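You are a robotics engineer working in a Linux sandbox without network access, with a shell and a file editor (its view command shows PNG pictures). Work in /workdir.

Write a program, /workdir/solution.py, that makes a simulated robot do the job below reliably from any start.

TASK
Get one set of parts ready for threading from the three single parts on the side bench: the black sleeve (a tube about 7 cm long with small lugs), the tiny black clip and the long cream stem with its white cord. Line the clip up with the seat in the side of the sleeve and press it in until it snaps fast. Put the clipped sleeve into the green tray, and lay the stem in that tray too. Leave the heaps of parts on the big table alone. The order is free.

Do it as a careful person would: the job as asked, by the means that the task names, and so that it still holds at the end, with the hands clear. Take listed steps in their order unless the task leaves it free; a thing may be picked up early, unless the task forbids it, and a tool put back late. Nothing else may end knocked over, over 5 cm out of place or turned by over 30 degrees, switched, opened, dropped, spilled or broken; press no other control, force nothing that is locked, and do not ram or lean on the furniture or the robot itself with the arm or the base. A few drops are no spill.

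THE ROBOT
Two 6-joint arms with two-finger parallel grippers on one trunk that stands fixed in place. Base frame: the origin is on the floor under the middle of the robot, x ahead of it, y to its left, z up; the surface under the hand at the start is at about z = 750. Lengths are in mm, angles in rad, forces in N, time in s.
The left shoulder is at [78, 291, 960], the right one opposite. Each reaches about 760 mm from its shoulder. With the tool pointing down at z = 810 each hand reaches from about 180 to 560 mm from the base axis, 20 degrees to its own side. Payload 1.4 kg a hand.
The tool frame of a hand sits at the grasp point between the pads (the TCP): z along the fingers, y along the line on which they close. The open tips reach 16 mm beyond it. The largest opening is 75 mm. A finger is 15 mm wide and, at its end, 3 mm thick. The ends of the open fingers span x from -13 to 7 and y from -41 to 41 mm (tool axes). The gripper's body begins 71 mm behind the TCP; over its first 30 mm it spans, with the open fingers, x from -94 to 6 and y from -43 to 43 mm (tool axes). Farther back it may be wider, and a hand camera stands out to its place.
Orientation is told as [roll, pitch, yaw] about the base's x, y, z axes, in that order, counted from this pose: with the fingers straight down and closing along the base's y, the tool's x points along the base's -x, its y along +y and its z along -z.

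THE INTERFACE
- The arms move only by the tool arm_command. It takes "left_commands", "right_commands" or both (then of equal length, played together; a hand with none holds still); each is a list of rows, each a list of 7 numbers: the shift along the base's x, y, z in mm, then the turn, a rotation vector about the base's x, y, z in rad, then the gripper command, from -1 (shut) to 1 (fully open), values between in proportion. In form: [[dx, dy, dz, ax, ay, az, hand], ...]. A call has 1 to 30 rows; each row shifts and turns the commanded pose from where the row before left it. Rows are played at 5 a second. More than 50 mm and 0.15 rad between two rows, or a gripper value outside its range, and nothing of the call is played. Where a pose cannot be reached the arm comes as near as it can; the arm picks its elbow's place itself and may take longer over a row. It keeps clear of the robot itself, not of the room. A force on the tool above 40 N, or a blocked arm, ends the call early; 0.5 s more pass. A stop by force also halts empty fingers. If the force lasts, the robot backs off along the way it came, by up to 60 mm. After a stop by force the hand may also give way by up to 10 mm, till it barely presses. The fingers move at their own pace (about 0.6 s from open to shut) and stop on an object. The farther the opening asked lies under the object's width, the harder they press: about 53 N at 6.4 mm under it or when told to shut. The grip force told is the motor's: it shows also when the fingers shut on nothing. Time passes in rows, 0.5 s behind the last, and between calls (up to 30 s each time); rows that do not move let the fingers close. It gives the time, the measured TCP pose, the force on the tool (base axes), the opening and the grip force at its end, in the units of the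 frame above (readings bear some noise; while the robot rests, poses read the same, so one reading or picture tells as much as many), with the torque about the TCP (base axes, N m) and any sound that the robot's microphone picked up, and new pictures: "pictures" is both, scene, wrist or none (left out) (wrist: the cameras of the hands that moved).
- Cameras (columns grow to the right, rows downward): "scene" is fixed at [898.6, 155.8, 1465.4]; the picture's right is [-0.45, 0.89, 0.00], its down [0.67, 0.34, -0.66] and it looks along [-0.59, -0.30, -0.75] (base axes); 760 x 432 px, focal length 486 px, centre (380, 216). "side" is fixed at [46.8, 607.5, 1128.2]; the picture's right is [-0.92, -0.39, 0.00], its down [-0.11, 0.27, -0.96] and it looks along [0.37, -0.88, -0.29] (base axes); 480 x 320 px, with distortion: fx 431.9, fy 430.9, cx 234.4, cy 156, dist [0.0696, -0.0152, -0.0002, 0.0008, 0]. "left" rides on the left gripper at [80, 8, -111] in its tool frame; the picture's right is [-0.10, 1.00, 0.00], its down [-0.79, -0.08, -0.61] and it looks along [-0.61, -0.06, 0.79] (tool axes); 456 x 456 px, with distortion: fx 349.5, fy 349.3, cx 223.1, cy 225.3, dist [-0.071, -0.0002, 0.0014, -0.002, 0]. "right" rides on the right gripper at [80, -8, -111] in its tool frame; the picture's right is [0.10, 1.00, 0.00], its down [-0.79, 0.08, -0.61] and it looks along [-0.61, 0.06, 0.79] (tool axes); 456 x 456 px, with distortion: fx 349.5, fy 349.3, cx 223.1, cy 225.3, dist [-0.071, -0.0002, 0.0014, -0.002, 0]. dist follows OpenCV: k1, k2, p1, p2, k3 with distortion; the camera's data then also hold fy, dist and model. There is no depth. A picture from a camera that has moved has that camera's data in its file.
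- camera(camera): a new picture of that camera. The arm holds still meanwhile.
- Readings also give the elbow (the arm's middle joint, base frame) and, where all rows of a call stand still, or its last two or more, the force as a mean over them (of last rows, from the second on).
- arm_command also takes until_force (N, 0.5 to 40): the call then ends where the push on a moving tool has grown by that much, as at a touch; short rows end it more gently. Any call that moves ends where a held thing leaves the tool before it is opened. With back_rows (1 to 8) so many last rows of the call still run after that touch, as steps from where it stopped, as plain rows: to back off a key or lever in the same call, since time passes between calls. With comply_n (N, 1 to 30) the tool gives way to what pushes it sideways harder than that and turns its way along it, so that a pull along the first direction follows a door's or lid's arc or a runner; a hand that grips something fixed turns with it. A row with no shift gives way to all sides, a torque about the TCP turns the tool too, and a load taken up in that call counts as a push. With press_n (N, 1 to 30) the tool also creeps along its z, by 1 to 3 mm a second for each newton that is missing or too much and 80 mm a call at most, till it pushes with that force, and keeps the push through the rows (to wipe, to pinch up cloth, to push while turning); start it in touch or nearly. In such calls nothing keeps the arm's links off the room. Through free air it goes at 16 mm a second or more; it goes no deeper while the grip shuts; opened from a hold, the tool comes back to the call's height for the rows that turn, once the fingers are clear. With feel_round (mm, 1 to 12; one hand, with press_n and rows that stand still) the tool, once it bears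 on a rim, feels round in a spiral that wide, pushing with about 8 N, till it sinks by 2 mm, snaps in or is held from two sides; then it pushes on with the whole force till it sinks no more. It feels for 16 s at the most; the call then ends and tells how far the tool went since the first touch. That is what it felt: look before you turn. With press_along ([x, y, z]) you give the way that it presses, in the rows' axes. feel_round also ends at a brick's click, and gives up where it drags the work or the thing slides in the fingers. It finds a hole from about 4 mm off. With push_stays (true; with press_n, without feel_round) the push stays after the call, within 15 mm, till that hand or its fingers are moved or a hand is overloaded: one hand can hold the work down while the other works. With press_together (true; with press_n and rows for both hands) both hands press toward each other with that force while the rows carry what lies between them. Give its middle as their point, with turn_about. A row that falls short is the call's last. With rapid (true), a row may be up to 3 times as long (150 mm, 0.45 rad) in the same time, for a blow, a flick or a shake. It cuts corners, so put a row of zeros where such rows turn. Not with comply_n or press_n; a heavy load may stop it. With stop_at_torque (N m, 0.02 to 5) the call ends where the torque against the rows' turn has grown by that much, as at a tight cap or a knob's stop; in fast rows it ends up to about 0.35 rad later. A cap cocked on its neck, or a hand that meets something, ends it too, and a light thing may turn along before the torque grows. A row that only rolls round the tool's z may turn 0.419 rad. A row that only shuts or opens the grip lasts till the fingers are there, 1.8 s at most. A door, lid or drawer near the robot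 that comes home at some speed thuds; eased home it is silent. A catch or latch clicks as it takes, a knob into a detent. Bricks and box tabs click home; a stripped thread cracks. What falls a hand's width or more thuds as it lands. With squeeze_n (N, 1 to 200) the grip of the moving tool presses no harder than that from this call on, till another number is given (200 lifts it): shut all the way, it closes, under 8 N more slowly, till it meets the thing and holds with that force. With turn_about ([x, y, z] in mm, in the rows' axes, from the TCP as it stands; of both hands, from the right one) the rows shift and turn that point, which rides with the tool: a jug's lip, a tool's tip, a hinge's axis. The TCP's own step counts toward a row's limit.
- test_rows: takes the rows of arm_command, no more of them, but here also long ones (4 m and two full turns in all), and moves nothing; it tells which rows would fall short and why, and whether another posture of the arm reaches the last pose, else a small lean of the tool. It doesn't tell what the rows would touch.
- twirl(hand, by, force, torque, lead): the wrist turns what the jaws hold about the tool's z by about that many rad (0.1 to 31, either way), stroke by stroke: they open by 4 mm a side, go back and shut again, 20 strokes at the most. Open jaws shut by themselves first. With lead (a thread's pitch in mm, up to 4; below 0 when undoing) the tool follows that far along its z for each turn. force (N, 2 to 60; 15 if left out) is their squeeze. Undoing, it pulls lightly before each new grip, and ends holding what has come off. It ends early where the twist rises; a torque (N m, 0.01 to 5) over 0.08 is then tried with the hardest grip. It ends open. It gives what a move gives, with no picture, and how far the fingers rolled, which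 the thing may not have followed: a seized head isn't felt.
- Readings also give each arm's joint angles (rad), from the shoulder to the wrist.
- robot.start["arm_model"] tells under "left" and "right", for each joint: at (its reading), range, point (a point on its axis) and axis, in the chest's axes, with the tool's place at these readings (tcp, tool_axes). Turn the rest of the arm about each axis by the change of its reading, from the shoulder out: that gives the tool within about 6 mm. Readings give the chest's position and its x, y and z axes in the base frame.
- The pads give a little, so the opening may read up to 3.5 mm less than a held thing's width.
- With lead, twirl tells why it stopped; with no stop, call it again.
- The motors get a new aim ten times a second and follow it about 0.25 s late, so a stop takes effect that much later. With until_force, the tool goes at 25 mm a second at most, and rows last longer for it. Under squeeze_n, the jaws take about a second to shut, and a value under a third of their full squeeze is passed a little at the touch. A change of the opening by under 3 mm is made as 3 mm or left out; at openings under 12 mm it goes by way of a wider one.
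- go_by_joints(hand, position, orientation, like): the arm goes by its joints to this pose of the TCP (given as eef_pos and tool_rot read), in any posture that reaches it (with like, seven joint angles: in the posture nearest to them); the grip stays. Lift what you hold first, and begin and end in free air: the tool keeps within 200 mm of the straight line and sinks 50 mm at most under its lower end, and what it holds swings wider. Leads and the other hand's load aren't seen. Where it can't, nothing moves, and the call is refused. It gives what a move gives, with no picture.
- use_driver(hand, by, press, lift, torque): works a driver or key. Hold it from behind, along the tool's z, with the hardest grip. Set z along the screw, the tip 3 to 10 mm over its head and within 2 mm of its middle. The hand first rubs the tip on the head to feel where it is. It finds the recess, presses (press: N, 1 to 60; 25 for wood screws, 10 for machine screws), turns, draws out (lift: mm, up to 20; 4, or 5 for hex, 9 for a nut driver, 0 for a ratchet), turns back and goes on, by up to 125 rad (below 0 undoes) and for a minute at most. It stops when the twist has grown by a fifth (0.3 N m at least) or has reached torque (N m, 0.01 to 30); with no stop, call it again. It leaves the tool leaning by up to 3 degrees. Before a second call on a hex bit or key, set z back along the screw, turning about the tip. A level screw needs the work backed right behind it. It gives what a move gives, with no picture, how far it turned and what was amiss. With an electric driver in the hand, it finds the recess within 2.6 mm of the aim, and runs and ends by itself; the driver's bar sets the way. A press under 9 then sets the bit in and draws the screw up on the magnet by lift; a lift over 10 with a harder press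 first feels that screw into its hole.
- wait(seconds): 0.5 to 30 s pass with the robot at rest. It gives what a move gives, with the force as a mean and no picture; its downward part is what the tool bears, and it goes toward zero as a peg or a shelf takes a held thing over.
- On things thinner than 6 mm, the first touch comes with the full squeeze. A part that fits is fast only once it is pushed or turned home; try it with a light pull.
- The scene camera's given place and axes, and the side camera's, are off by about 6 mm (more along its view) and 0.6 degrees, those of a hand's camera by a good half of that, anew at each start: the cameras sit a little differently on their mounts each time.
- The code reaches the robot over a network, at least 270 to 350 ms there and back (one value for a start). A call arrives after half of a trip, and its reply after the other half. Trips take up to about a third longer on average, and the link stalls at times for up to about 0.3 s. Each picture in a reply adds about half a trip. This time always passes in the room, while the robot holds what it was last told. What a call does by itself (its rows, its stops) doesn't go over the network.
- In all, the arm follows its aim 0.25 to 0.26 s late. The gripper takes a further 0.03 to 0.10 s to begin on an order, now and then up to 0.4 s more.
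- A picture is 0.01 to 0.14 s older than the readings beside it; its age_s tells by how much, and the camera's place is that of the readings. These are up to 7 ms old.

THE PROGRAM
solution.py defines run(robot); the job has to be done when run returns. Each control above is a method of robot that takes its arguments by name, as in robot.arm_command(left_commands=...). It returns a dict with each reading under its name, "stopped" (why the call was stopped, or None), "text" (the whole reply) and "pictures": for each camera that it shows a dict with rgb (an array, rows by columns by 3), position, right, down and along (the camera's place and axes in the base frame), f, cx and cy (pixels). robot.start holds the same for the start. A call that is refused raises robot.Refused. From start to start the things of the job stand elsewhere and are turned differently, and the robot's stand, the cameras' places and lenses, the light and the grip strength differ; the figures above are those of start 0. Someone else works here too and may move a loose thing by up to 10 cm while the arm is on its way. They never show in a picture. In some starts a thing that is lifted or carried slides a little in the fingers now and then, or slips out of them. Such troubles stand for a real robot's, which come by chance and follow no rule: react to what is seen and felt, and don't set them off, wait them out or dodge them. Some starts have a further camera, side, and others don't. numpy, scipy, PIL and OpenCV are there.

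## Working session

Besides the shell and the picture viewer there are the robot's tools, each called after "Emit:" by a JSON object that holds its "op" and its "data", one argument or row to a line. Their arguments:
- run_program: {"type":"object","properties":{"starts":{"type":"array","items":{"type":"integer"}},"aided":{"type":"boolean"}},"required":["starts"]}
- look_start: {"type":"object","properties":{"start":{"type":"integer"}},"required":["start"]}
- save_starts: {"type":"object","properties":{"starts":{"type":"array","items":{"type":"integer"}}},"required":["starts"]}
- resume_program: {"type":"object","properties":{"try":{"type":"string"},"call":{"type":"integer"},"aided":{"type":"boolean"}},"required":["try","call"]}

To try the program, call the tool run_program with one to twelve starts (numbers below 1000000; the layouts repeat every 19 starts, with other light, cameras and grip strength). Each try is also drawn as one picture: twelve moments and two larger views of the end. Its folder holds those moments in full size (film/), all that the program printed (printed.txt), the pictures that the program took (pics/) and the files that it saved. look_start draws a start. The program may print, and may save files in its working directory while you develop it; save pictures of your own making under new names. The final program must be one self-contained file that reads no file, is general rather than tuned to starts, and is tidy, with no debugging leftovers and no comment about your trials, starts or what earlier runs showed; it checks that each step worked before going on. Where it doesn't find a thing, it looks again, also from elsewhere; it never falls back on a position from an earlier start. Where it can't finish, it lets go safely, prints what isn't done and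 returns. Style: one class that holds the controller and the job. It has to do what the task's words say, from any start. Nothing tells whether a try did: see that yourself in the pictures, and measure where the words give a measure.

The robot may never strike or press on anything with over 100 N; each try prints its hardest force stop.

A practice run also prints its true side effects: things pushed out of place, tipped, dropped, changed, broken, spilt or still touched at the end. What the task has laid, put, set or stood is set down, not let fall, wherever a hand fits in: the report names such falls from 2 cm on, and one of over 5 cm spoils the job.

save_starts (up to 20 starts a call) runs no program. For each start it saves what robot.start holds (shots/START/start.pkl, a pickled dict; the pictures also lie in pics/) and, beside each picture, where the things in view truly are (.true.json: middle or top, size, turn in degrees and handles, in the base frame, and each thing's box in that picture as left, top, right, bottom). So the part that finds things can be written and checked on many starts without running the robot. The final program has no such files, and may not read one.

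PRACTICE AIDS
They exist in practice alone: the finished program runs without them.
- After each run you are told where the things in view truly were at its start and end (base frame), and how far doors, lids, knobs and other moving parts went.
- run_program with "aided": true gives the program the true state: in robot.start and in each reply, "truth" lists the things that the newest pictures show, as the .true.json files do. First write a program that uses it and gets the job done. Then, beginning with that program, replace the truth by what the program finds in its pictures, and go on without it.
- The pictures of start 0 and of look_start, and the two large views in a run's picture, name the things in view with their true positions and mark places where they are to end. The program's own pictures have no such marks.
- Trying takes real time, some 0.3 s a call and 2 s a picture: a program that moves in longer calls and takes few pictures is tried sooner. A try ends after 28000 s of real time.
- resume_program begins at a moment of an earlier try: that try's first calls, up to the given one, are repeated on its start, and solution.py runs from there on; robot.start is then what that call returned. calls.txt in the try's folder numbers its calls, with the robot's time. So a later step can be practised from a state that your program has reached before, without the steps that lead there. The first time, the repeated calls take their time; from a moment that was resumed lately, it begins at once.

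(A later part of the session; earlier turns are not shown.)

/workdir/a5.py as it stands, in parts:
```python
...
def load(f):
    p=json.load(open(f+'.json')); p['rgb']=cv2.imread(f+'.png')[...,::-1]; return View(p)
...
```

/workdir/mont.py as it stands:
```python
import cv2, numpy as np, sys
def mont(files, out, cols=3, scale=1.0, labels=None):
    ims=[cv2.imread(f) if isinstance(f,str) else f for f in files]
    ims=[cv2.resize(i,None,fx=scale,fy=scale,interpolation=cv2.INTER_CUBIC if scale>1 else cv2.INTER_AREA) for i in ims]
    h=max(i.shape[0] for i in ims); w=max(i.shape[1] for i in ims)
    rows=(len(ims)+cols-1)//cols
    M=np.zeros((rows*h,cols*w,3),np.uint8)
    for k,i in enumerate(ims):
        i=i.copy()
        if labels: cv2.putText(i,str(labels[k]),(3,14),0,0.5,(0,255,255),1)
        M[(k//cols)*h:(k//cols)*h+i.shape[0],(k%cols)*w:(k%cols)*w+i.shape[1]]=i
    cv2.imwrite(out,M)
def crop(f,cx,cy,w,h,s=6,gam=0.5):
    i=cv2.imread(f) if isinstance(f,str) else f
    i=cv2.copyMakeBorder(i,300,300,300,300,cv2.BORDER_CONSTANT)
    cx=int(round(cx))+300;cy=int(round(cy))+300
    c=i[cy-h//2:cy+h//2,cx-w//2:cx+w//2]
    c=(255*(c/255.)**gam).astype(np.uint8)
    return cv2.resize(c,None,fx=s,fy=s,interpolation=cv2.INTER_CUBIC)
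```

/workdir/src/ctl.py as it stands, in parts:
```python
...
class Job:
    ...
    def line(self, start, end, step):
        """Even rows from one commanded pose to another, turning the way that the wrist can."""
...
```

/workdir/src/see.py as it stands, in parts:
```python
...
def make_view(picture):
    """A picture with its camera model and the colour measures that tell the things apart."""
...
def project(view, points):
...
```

Emit:
{"op": "run_program", "data": {
  "starts": [0,7,10],
  "aided": true
}}

```text
start 0: the program ran to its end; ended at 233 s after 142 calls; force stops 0; side effects: none; picture: runs/031_start0/film.png
truly, at the start (base frame, mm): spare black sleeve middle [294.0, -32.0, 758.0], turned -39.0 degrees; green tray middle [575.0, -173.0, 776.0], turned 2.0 degrees; spare stem middle [439.0, -74.0, 754.0], turned 10.0 degrees; loose clip middle [330.0, 70.0, 752.0], turned 180.0 degrees; stem's tied cord middle [339.0, -191.0, 752.0]
truly, at the end (base frame, mm): spare black sleeve middle [292.0, -34.0, 758.0], turned -44.0 degrees; green tray middle [575.0, -173.0, 776.0], turned 2.0 degrees; spare stem middle [439.0, -74.0, 754.0], turned 10.0 degrees; loose clip middle [294.0, -35.0, 767.0], turned 135.0 degrees; stem's tied cord middle [339.0, -191.0, 752.0]
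.9  -6. ] dy219 t0,0 S294,-32
[60] l in hand [-0.2 -0.  -0.7] 0.73 6.3 | true [-36.8 102.7  17. ] dy219 t0,0 S294,-32
[68] l seat 5.00 [ 3.1 -1.8 12. ] [0.1 0.1 0.5] | true [ 5.5 -2.  20. ] dy179 t0,0 S294,-32
[71] l seat 5.00 [-0.3 -0.6  4.5] [ 0.1 -0.   0.2] | true [ 2.8 -0.3 14. ] dy180 t0,0 S294,-32
[74] l seat 5.00 [-0.6  0.5  3.6] [-0.1 -0.   0.3] | true [ 2.8 -0.3 13. ] dy180 t0,0 S294,-32
[77] l seat -3.50 [ 0.7 -1.1  1.7] [ 0.  -0.1  0.4] | true [ 4.2 -0.4 11. ] dy179 t0,0 S294,-32
[80] l seat -3.50 [-2.9  1.7  0.8] [ 0.1  0.1 -0.6] | true [ 0.1  1.4 11. ] dy180 t0,0 S294,-34
[83] l seat -3.50 [1.1 1.  1.2] [ 0.3  0.2 -0.8] | true [ 4.3  1.  10. ] dy180 t0,0 S294,-34
[86] l seat -3.50 [ 0.5 -1.3  1.3] [ 0.2  0.  -0.4] | true [ 3.5 -1.  11. ] dy180 t0,0 S295,-33
[89] l seat -3.50 [-1.3  0.1  0.4] [ 0.1  0.1 -0.2] | true [ 1.4 -0.1 10. ] dy180 t0,0 S296,-35
[92] l seat -3.50 [-1.4 -0.2  0.2] [-0.1 -0.   0.1] | true [ 2.  -0.9 10. ] dy179 t0,0 S296,-34
[95] l seat -3.50 [ 1.9 -0.5  1.5] [ 0.1  0.1 -0.1] | true [ 5.6 -0.6 11. ] dy179 t0,0 S294,-33
[98] l seat -3.50 [-1.3  0.1  0.6] [-0.2 -0.2 -0.1] | true [ 2.2  0.5 10. ] dy179 t0,0 S295,-33
[101] l seat -3.50 [ 3.  -0.5  1.3] [-0.  -0.1 -0.3] | true [ 7.  -0.7 10. ] dy180 t0,0 S294,-31
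[104] l seat -3.50 [-1.   0.2  0.6] [ 0.   0.  -3.9] | true [ 2.1  0.6 10. ] dy183 t0,0 S294,-34
[107] l seat -3.50 [0.4 0.1 1.7] [0.1 0.2 0.3] | true [ 4.2 -0.1 11. ] dy179 t0,0 S293,-32
[112] l after open | true [ 3.6  0.6 11. ] dy179 t8,0 S293,-32
[117] l seat 5.00 [ 6.2 -0.7  7.5] [ 1.4  1.  -0.2] | true [ 3.6  0.6 11. ] dy179 t8,0 S293,-32
[120] l seat 5.00 [-1.9 -0.2  5. ] [ 0.1 -0.2 -0.3] | true [ 3.6  0.6 11. ] dy179 t8,0 S293,-32
[123] l seat 5.00 [-0.6  0.1  4.6] [ 0.1 -0.2 -0.2] | true [ 3.6  0.6 11. ] dy179 t8,0 S293,-32
[126] l seat -3.50 [-0.6  0.6  0.5] [ 0.2 -0.1 -0.8] | true [ 2.1  0.7 10. ] dy177 t0,0 S293,-34
[129] l seat -3.50 [-1.1  1.9  0.7] [-0.1 -0.2 -1.3] | true [ 2.1 -0.7 10. ] dy179 t1,0 S293,-34
[132] l seat -3.50 [1.4 0.6 0.7] [ 0.2 -0.1 -1.4] | true [ 2.1 -0.7 10. ] dy179 t0,0 S293,-34
[135] l seat -3.50 [-0.1 -0.4  0. ] [ 0.1 -0.  -1.5] | true [ 2.1 -0.7 10. ] dy179 t0,0 S293,-34
   press 6 [ 0.   0.5 -0.8] [ 1.1 -1.3  9.6]
   press 10 [-0.3  0.3 -1.3] [-2.7  4.7 12.9]
  [138] heard: snap
   press 13 [-0.5  0.5 -2.2] [-1.8  4.1 16.4]
[140] l after unload [ 0.3  0.4 -0.8] [ 1.6 -1.6  3.7] | true [ 2.1 -0.7  9. ] dy179 t0,0 S293,-34
[142] l after up | true [2.1 0.7 9. ] dy179 t0,0 S292,-34

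start 7: the program ran to its end; ended at 124 s after 85 calls; force stops 0; side effects: none; picture: runs/031_start7/film.png
truly, at the start (base frame, mm): spare black sleeve middle [367.0, -20.0, 758.0], turned -142.0 degrees; green tray middle [623.0, 125.0, 776.0], turned 92.0 degrees; spare stem middle [524.0, -11.0, 754.0], turned 100.0 degrees; loose clip middle [380.0, -120.0, 752.0], turned -90.0 degrees; stem's tied cord middle [641.0, -111.0, 752.0]
truly, at the end (base frame, mm): spare black sleeve middle [367.0, -19.0, 758.0], turned -140.0 degrees; green tray middle [623.0, 125.0, 776.0], turned 92.0 degrees; spare stem middle [524.0, -11.0, 754.0], turned 100.0 degrees; loose clip middle [366.0, -20.0, 767.0], turned -138.0 degrees; stem's tied cord middle [641.0, -111.0, 752.0]
[11] r hand [[-3.16  1.02  0.39] [-2.36 -0.89 -1.24] [-1.91  0.89 -0.83]] [-1.63  1.89 -0.56] [ 0.8  -0.83 -2.14] 0.91
[13] r recognise sleeve [364.4 -13.8 758.5] [   0.    0. -143.] 1.54
[16] r recognise clip [ 378.2 -115.8  752.5] [ 0.   0.  88.9] 2.06
[26] r table 751.15
[29] r pick [ 0.3 -1.2 -0.8] [0.1 0.  1.7]
[32] r pick [-0.8 -0.5 -0.2] [0.1 0.2 1.6]
[34] r soft 6.4 42.6 1.70
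[35] r firm 6.4 43.2 1.80
[35] r shut 6.4 [ 0.3  0.  -0.7] | true [51.9 87.6 -5. ] dy54 t1,0 S367,-20
[37] r in hand [ 0.6 -0.4 -0.7] 0.76 6.4 | true [51.9 87.6 18. ] dy54 t2,0 S367,-20
[44] r track sleeve [362.9 -12.8 760.3] [  -0.2    0.  -143. ] 1.13
[47] r seat 5.00 [-5.6 -5.9 19.6] [-0.6  1.1 -0.2] | true [-6.3 -6.5 28. ] dy0 t2,0 S367,-20
[50] r seat 5.00 [-0.4  0.1  5. ] [-0.4  0.3  0.1] | true [-0.6 -0.8 14. ] dy0 t1,0 S367,-20
[53] r seat -3.50 [-1.2  0.5  1.1] [-0.6  0.4  0.2] | true [-1.4 -0.2 10. ] dy0 t1,0 S367,-20
[56] r seat -3.50 [2.2 1.1 0.2] [-0.6  0.5  0.4] | true [ 1.4  0.1 10. ] dy-1 t1,0 S367,-18
[59] r seat -3.50 [-1.3  0.3  0.7] [-0.5  0.3  0.4] | true [-1.4 -0.1 10. ] dy-1 t1,0 S366,-19
[62] r track sleeve [364.  -12.7 758.9] [  -0.6    0.  -141. ] 1.20
[62] r seat -3.50 [-0.   0.4  0.8] [-0.5  0.3  1.7] | true [-0.6 -0.8 10. ] dy-2 t1,0 S367,-19
[67] r after open | true [ 0.  0. 11.] dy-1 t8,0 S367,-19
[72] r seat 5.00 [-5.2 -2.3 12.1] [-1.5  1.3  0. ] | true [ 0.  0. 11.] dy-1 t8,0 S367,-19
[75] r seat 5.00 [-0.5 -0.6  6.6] [-0.1  0.1  0.5] | true [ 0.  0. 11.] dy-1 t8,0 S367,-19
[78] r seat -3.50 [ 0.6 -0.   1.3] [-0.1 -0.   0.4] | true [ 2.2 -0.5 10. ] dy2 t0,0 S367,-19
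   press 6 [ 0.2 -0.4 -1.4] [0.3 1.  9.4]
   press 10 [-0.2 -0.3 -2.2] [-1.1 -0.6 14.1]
  [81] heard: snap
   press 13 [ 0.1 -0.  -3.5] [-1.7 -0.4 15.4]
[83] r after unload [ 0.2  0.5 -1.3] [0.1 0.6 5. ] | true [1.4 0.1 9. ] dy2 t0,0 S367,-19
[85] r after up | true [1.4 0.1 9. ] dy2 t0,0 S367,-19

start 10: the program ran to its end; ended at 16 s after 13 calls; force stops 0; side effects: none; picture: runs/031_start10/film.png
truly, at the start (base frame, mm): spare black sleeve middle [265.0, -5.0, 758.0], turned 52.0 degrees; green tray middle [525.0, -173.0, 776.0], turned 2.0 degrees; spare stem middle [389.0, -74.0, 754.0], turned 10.0 degrees; loose clip middle [280.0, 70.0, 752.0], turned 180.0 degrees; stem's tied cord middle [289.0, -191.0, 752.0]
truly, at the end (base frame, mm): spare black sleeve middle [265.0, -5.0, 758.0], turned 52.0 degrees; green tray middle [525.0, -173.0, 776.0], turned 2.0 degrees; spare stem middle [389.0, -74.0, 754.0], turned 10.0 degrees; loose clip middle [280.0, 70.0, 752.0], turned 180.0 degrees; stem's tied cord middle [289.0, -191.0, 752.0]
[11] l hand [[ 2.63  1.26 -1.02] [ 3.53  0.13 -2.76] [ 2.37  2.61 -2.03]] [ 0.49  3.1  -1.94] [-7.3  -0.13  0.99] 0.75
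[13] l recognise sleeve [259.9 -24.3 754.3] [ -0.    0.  238.3] 0.60
[13] l recognise sleeve [272.4  -3.  759. ] [ -0.2   0.  240.9] 0.36
Traceback (most recent call last):
  File "solution.py", line 860, in run
    sl=j.locate('sleeve',sl); cl=j.locate('clip',cl)
  File "solution.py", line 687, in locate
    raise Setback(f"the {name} is not where it seemed to be")
<run_path>.Setback: the sleeve is not where it seemed to be
```

```bash
cd /workdir
ls runs/031_start10/pics runs/031_start7/pics | tr '\n' ' '; python3 - <<'E'
from mont import *
import glob
P=sorted(glob.glob('runs/031_start10/pics/*left.png'))
mont(P[-2:]+glob.glob('runs/031_start10/fit*jpg'),'v/m.png',3,0.9)
E
```

```text
runs/031_start10/pics: 000_left.json 000_left.png 000_right.json 000_right.png 000_scene.json 000_scene.png 000_side.json 000_side.png 003_scene.json 003_scene.png 008_left.json 008_left.png 010_left.json 010_left.png 012_left.json 012_left.png 015_left.json 015_left.png  runs/031_start7/pics: 000_left.json 000_left.png 000_right.json 000_right.png 000_scene.json 000_scene.png 000_side.json 000_side.png 003_scene.json 003_scene.png 008_right.json 008_right.png 010_right.json 010_right.png 012_right.json 012_right.png 015_right.json 015_right.png 018_right.json 018_right.png 023_right.json 023_right.png 027_right.json 027_right.png 034_right.json 034_right.png 038_right.json 038_right.png 044_right.json 044_right.png 050_right.json 050_right.png 052_right.json 052_right.png 056_right.json 056_right.png 060_right.json 060_right.png 064_right.json 064_right.png 068_right.json 068_right.png 072_right.json 072_right.png 076_right.json 076_right.png 083_right.json 083_right.png 085_right.json 085_right.png 089_right.json 089_right.png 092_right.json 092_right.png 096_right.json 096_right.png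 102_right.json 102_right.png 105_right.json 105_right.png 
```

View /workdir/v/m.png

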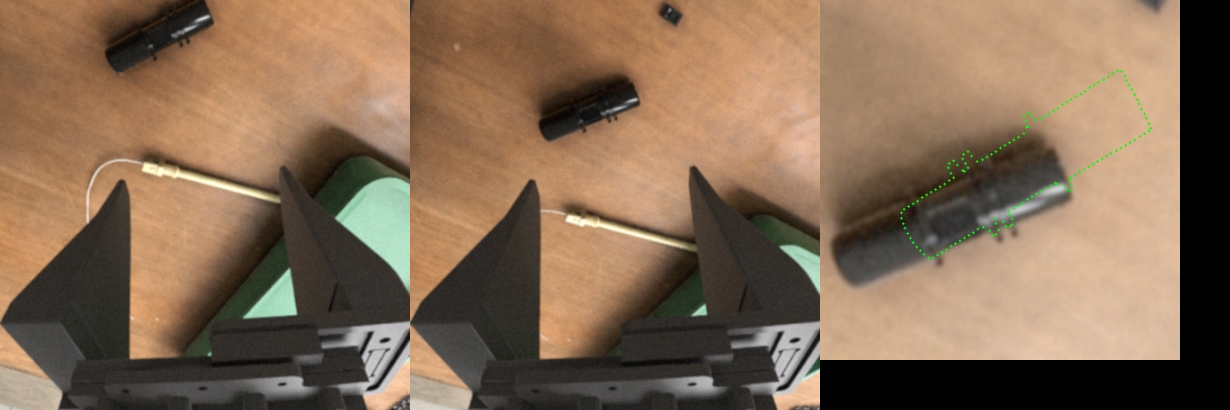

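```bash
cd /workdir && grep -n "in hand" runs/031_start0/printed.txt runs/030_start5/printed.txt; ls runs/031_start0/pics/*left.png | head -22 | tr '\n' ' '; python3 - <<'E'
from mont import *
import glob
I=[]
for d,h in (('031_start0','left'),('031_start7','right'),('030_start5','left')):
    P=sorted(glob.glob(f'runs/{d}/pics/*{h}.png'))
    L=[l for l in open(f'runs/{d}/calls.txt') if 'camera' in l]
    n=int(open(f'runs/{d}/printed.txt').read().split('in hand')[0].split('\n')[-1].split(']')[0][1:])
    k=[int(l.split()[0]) for l in L][1:].index(n)+1
    for q in (k-1,k,k+3,k+5): I.append(crop(P[q],215 if h=='left' else 228,185,70,100,4.2,0.5))
mont(I,'v/m.png',4,1)
E
```

```text
runs/031_start0/printed.txt:19:[60] l in hand [-0.2 -0.  -0.7] 0.73 6.3 | true [-36.8 102.7  17. ] dy219 t0,0 S294,-32
runs/030_start5/printed.txt:12:[47] l in hand [0.1 0.1 0.7] 0.42 6.3 clip:[279  70 776] y176 t0 sleeve:[394 142 758] y-62 t0
runs/031_start0/pics/000_left.png runs/031_start0/pics/008_left.png runs/031_start0/pics/010_left.png runs/031_start0/pics/012_left.png runs/031_start0/pics/015_left.png runs/031_start0/pics/019_left.png runs/031_start0/pics/026_left.png runs/031_start0/pics/029_left.png runs/031_start0/pics/037_left.png runs/031_start0/pics/041_left.png runs/031_start0/pics/045_left.png runs/031_start0/pics/049_left.png runs/031_start0/pics/053_left.png runs/031_start0/pics/057_left.png runs/031_start0/pics/061_left.png runs/031_start0/pics/065_left.png runs/031_start0/pics/069_left.png runs/031_start0/pics/075_left.png runs/031_start0/pics/079_left.png runs/031_start0/pics/081_left.png runs/031_start0/pics/085_left.png runs/031_start0/pics/088_left.png 
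```

View /workdir/v/m.png

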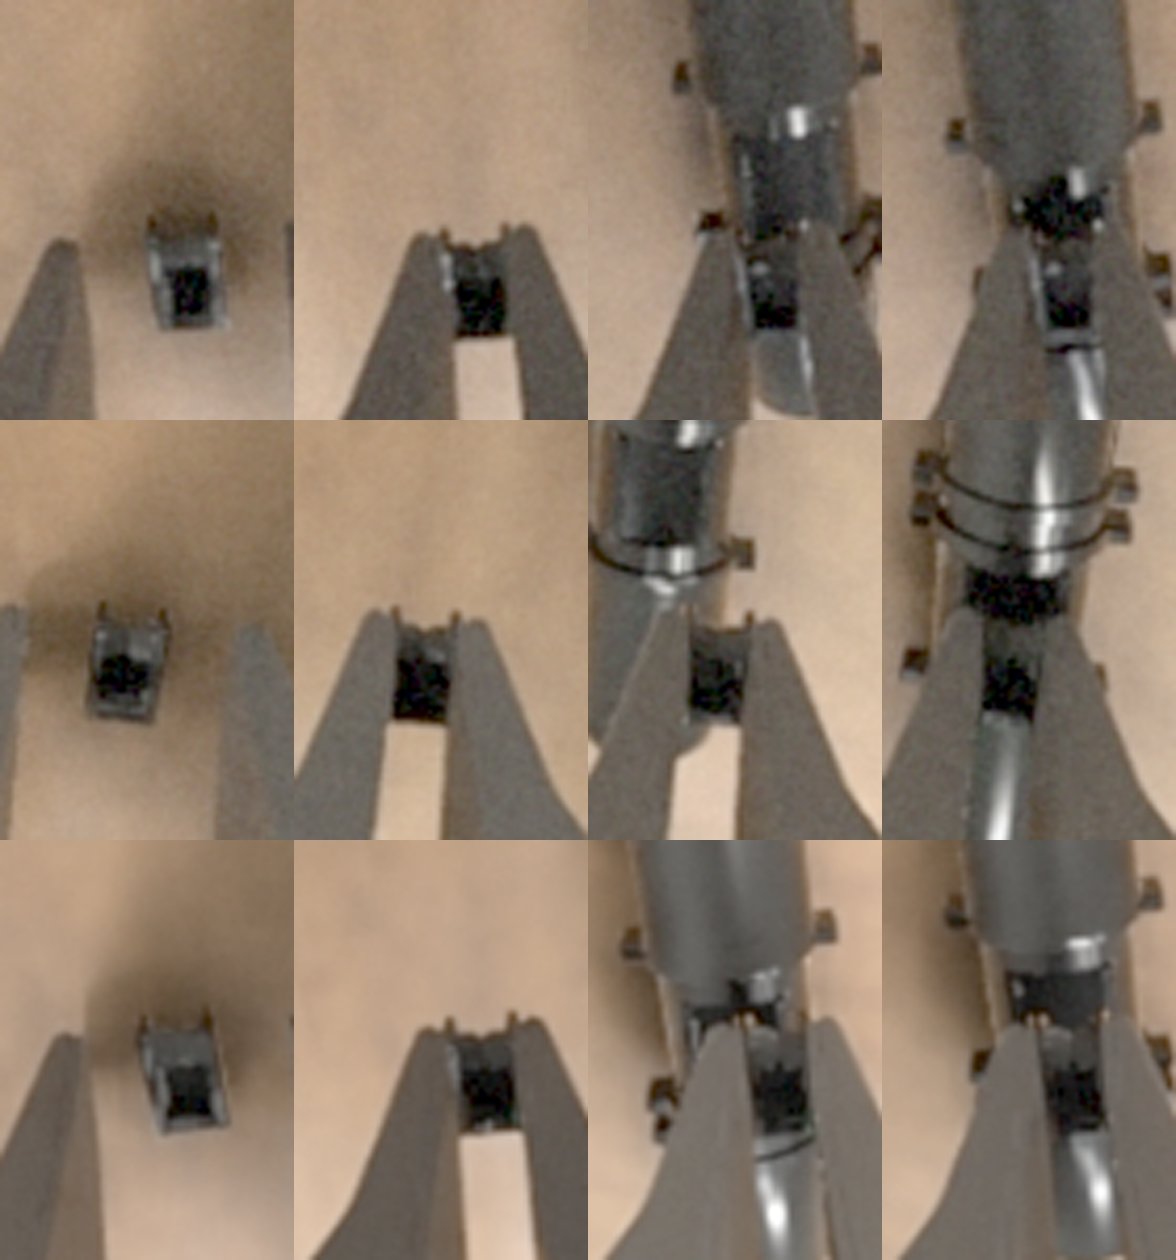

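```bash
cd /workdir && ls runs/016_start0/*.png runs/017_start0/*.png; python3 - <<'E'
from mont import *
import glob
P=[p for p in sorted(glob.glob('runs/016_start0/*.png')) if 'film' not in p]
print(P)
mont(P[:12],'v/m.png',4,0.42,[p[16:] for p in P])
E
```

```text
runs/016_start0/a.png
runs/016_start0/b.png
runs/016_start0/c.png
runs/016_start0/film.png
runs/016_start0/side0.png
runs/016_start0/side1.png
runs/016_start0/side2.png
runs/016_start0/side3.png
runs/016_start0/side4.png
runs/017_start0/a.png
runs/017_start0/b.png
runs/017_start0/c.png
runs/017_start0/film.png
runs/017_start0/ta.png
runs/017_start0/tb.png
['runs/016_start0/a.png', 'runs/016_start0/b.png', 'runs/016_start0/c.png', 'runs/016_start0/side0.png', 'runs/016_start0/side1.png', 'runs/016_start0/side2.png', 'runs/016_start0/side3.png', 'runs/016_start0/side4.png']
```

View /workdir/v/m.png

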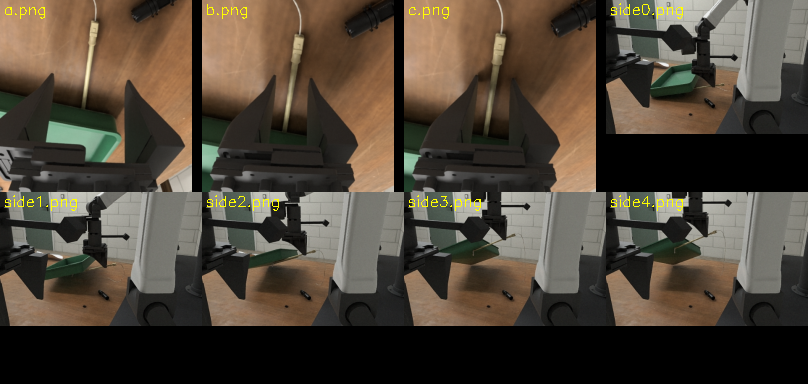

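```bash
cd /workdir && cat > t8.py <<'E'
from t1 import *
from mont import mont
I=[]
for i in (0,9,5,8,7,1):
    v=make_view(pickle.load(open(f'shots/{i}/start.pkl','rb'))['pictures']['scene'])
    X,Y=np.meshgrid(np.arange(1000,100,-2.5),np.arange(500,-600,-2.5),indexing='ij')
    L=project(v,np.c_[X.ravel(),Y.ravel(),np.full(X.size,750)]).astype(np.float32).reshape(*X.shape,2)
    im=cv2.remap(v.rgb.astype(np.uint8)[...,::-1],L,None,cv2.INTER_LINEAR).copy()
    for y in range(-500,500,100): cv2.line(im,(int((500-y)/2.5),0),(int((500-y)/2.5),360),(255,255,255) if y==0 else (160,160,160),1)
    for x in range(200,1000,100): cv2.line(im,(0,int((1000-x)/2.5)),(440,int((1000-x)/2.5)),(255,255,255) if x==500 else (160,160,160),1)
    I.append(im)
mont(I,'v/m.png',3,1,[0,9,5,8,7,1])
E
python3 t8.py
```

```text
(no output)
```

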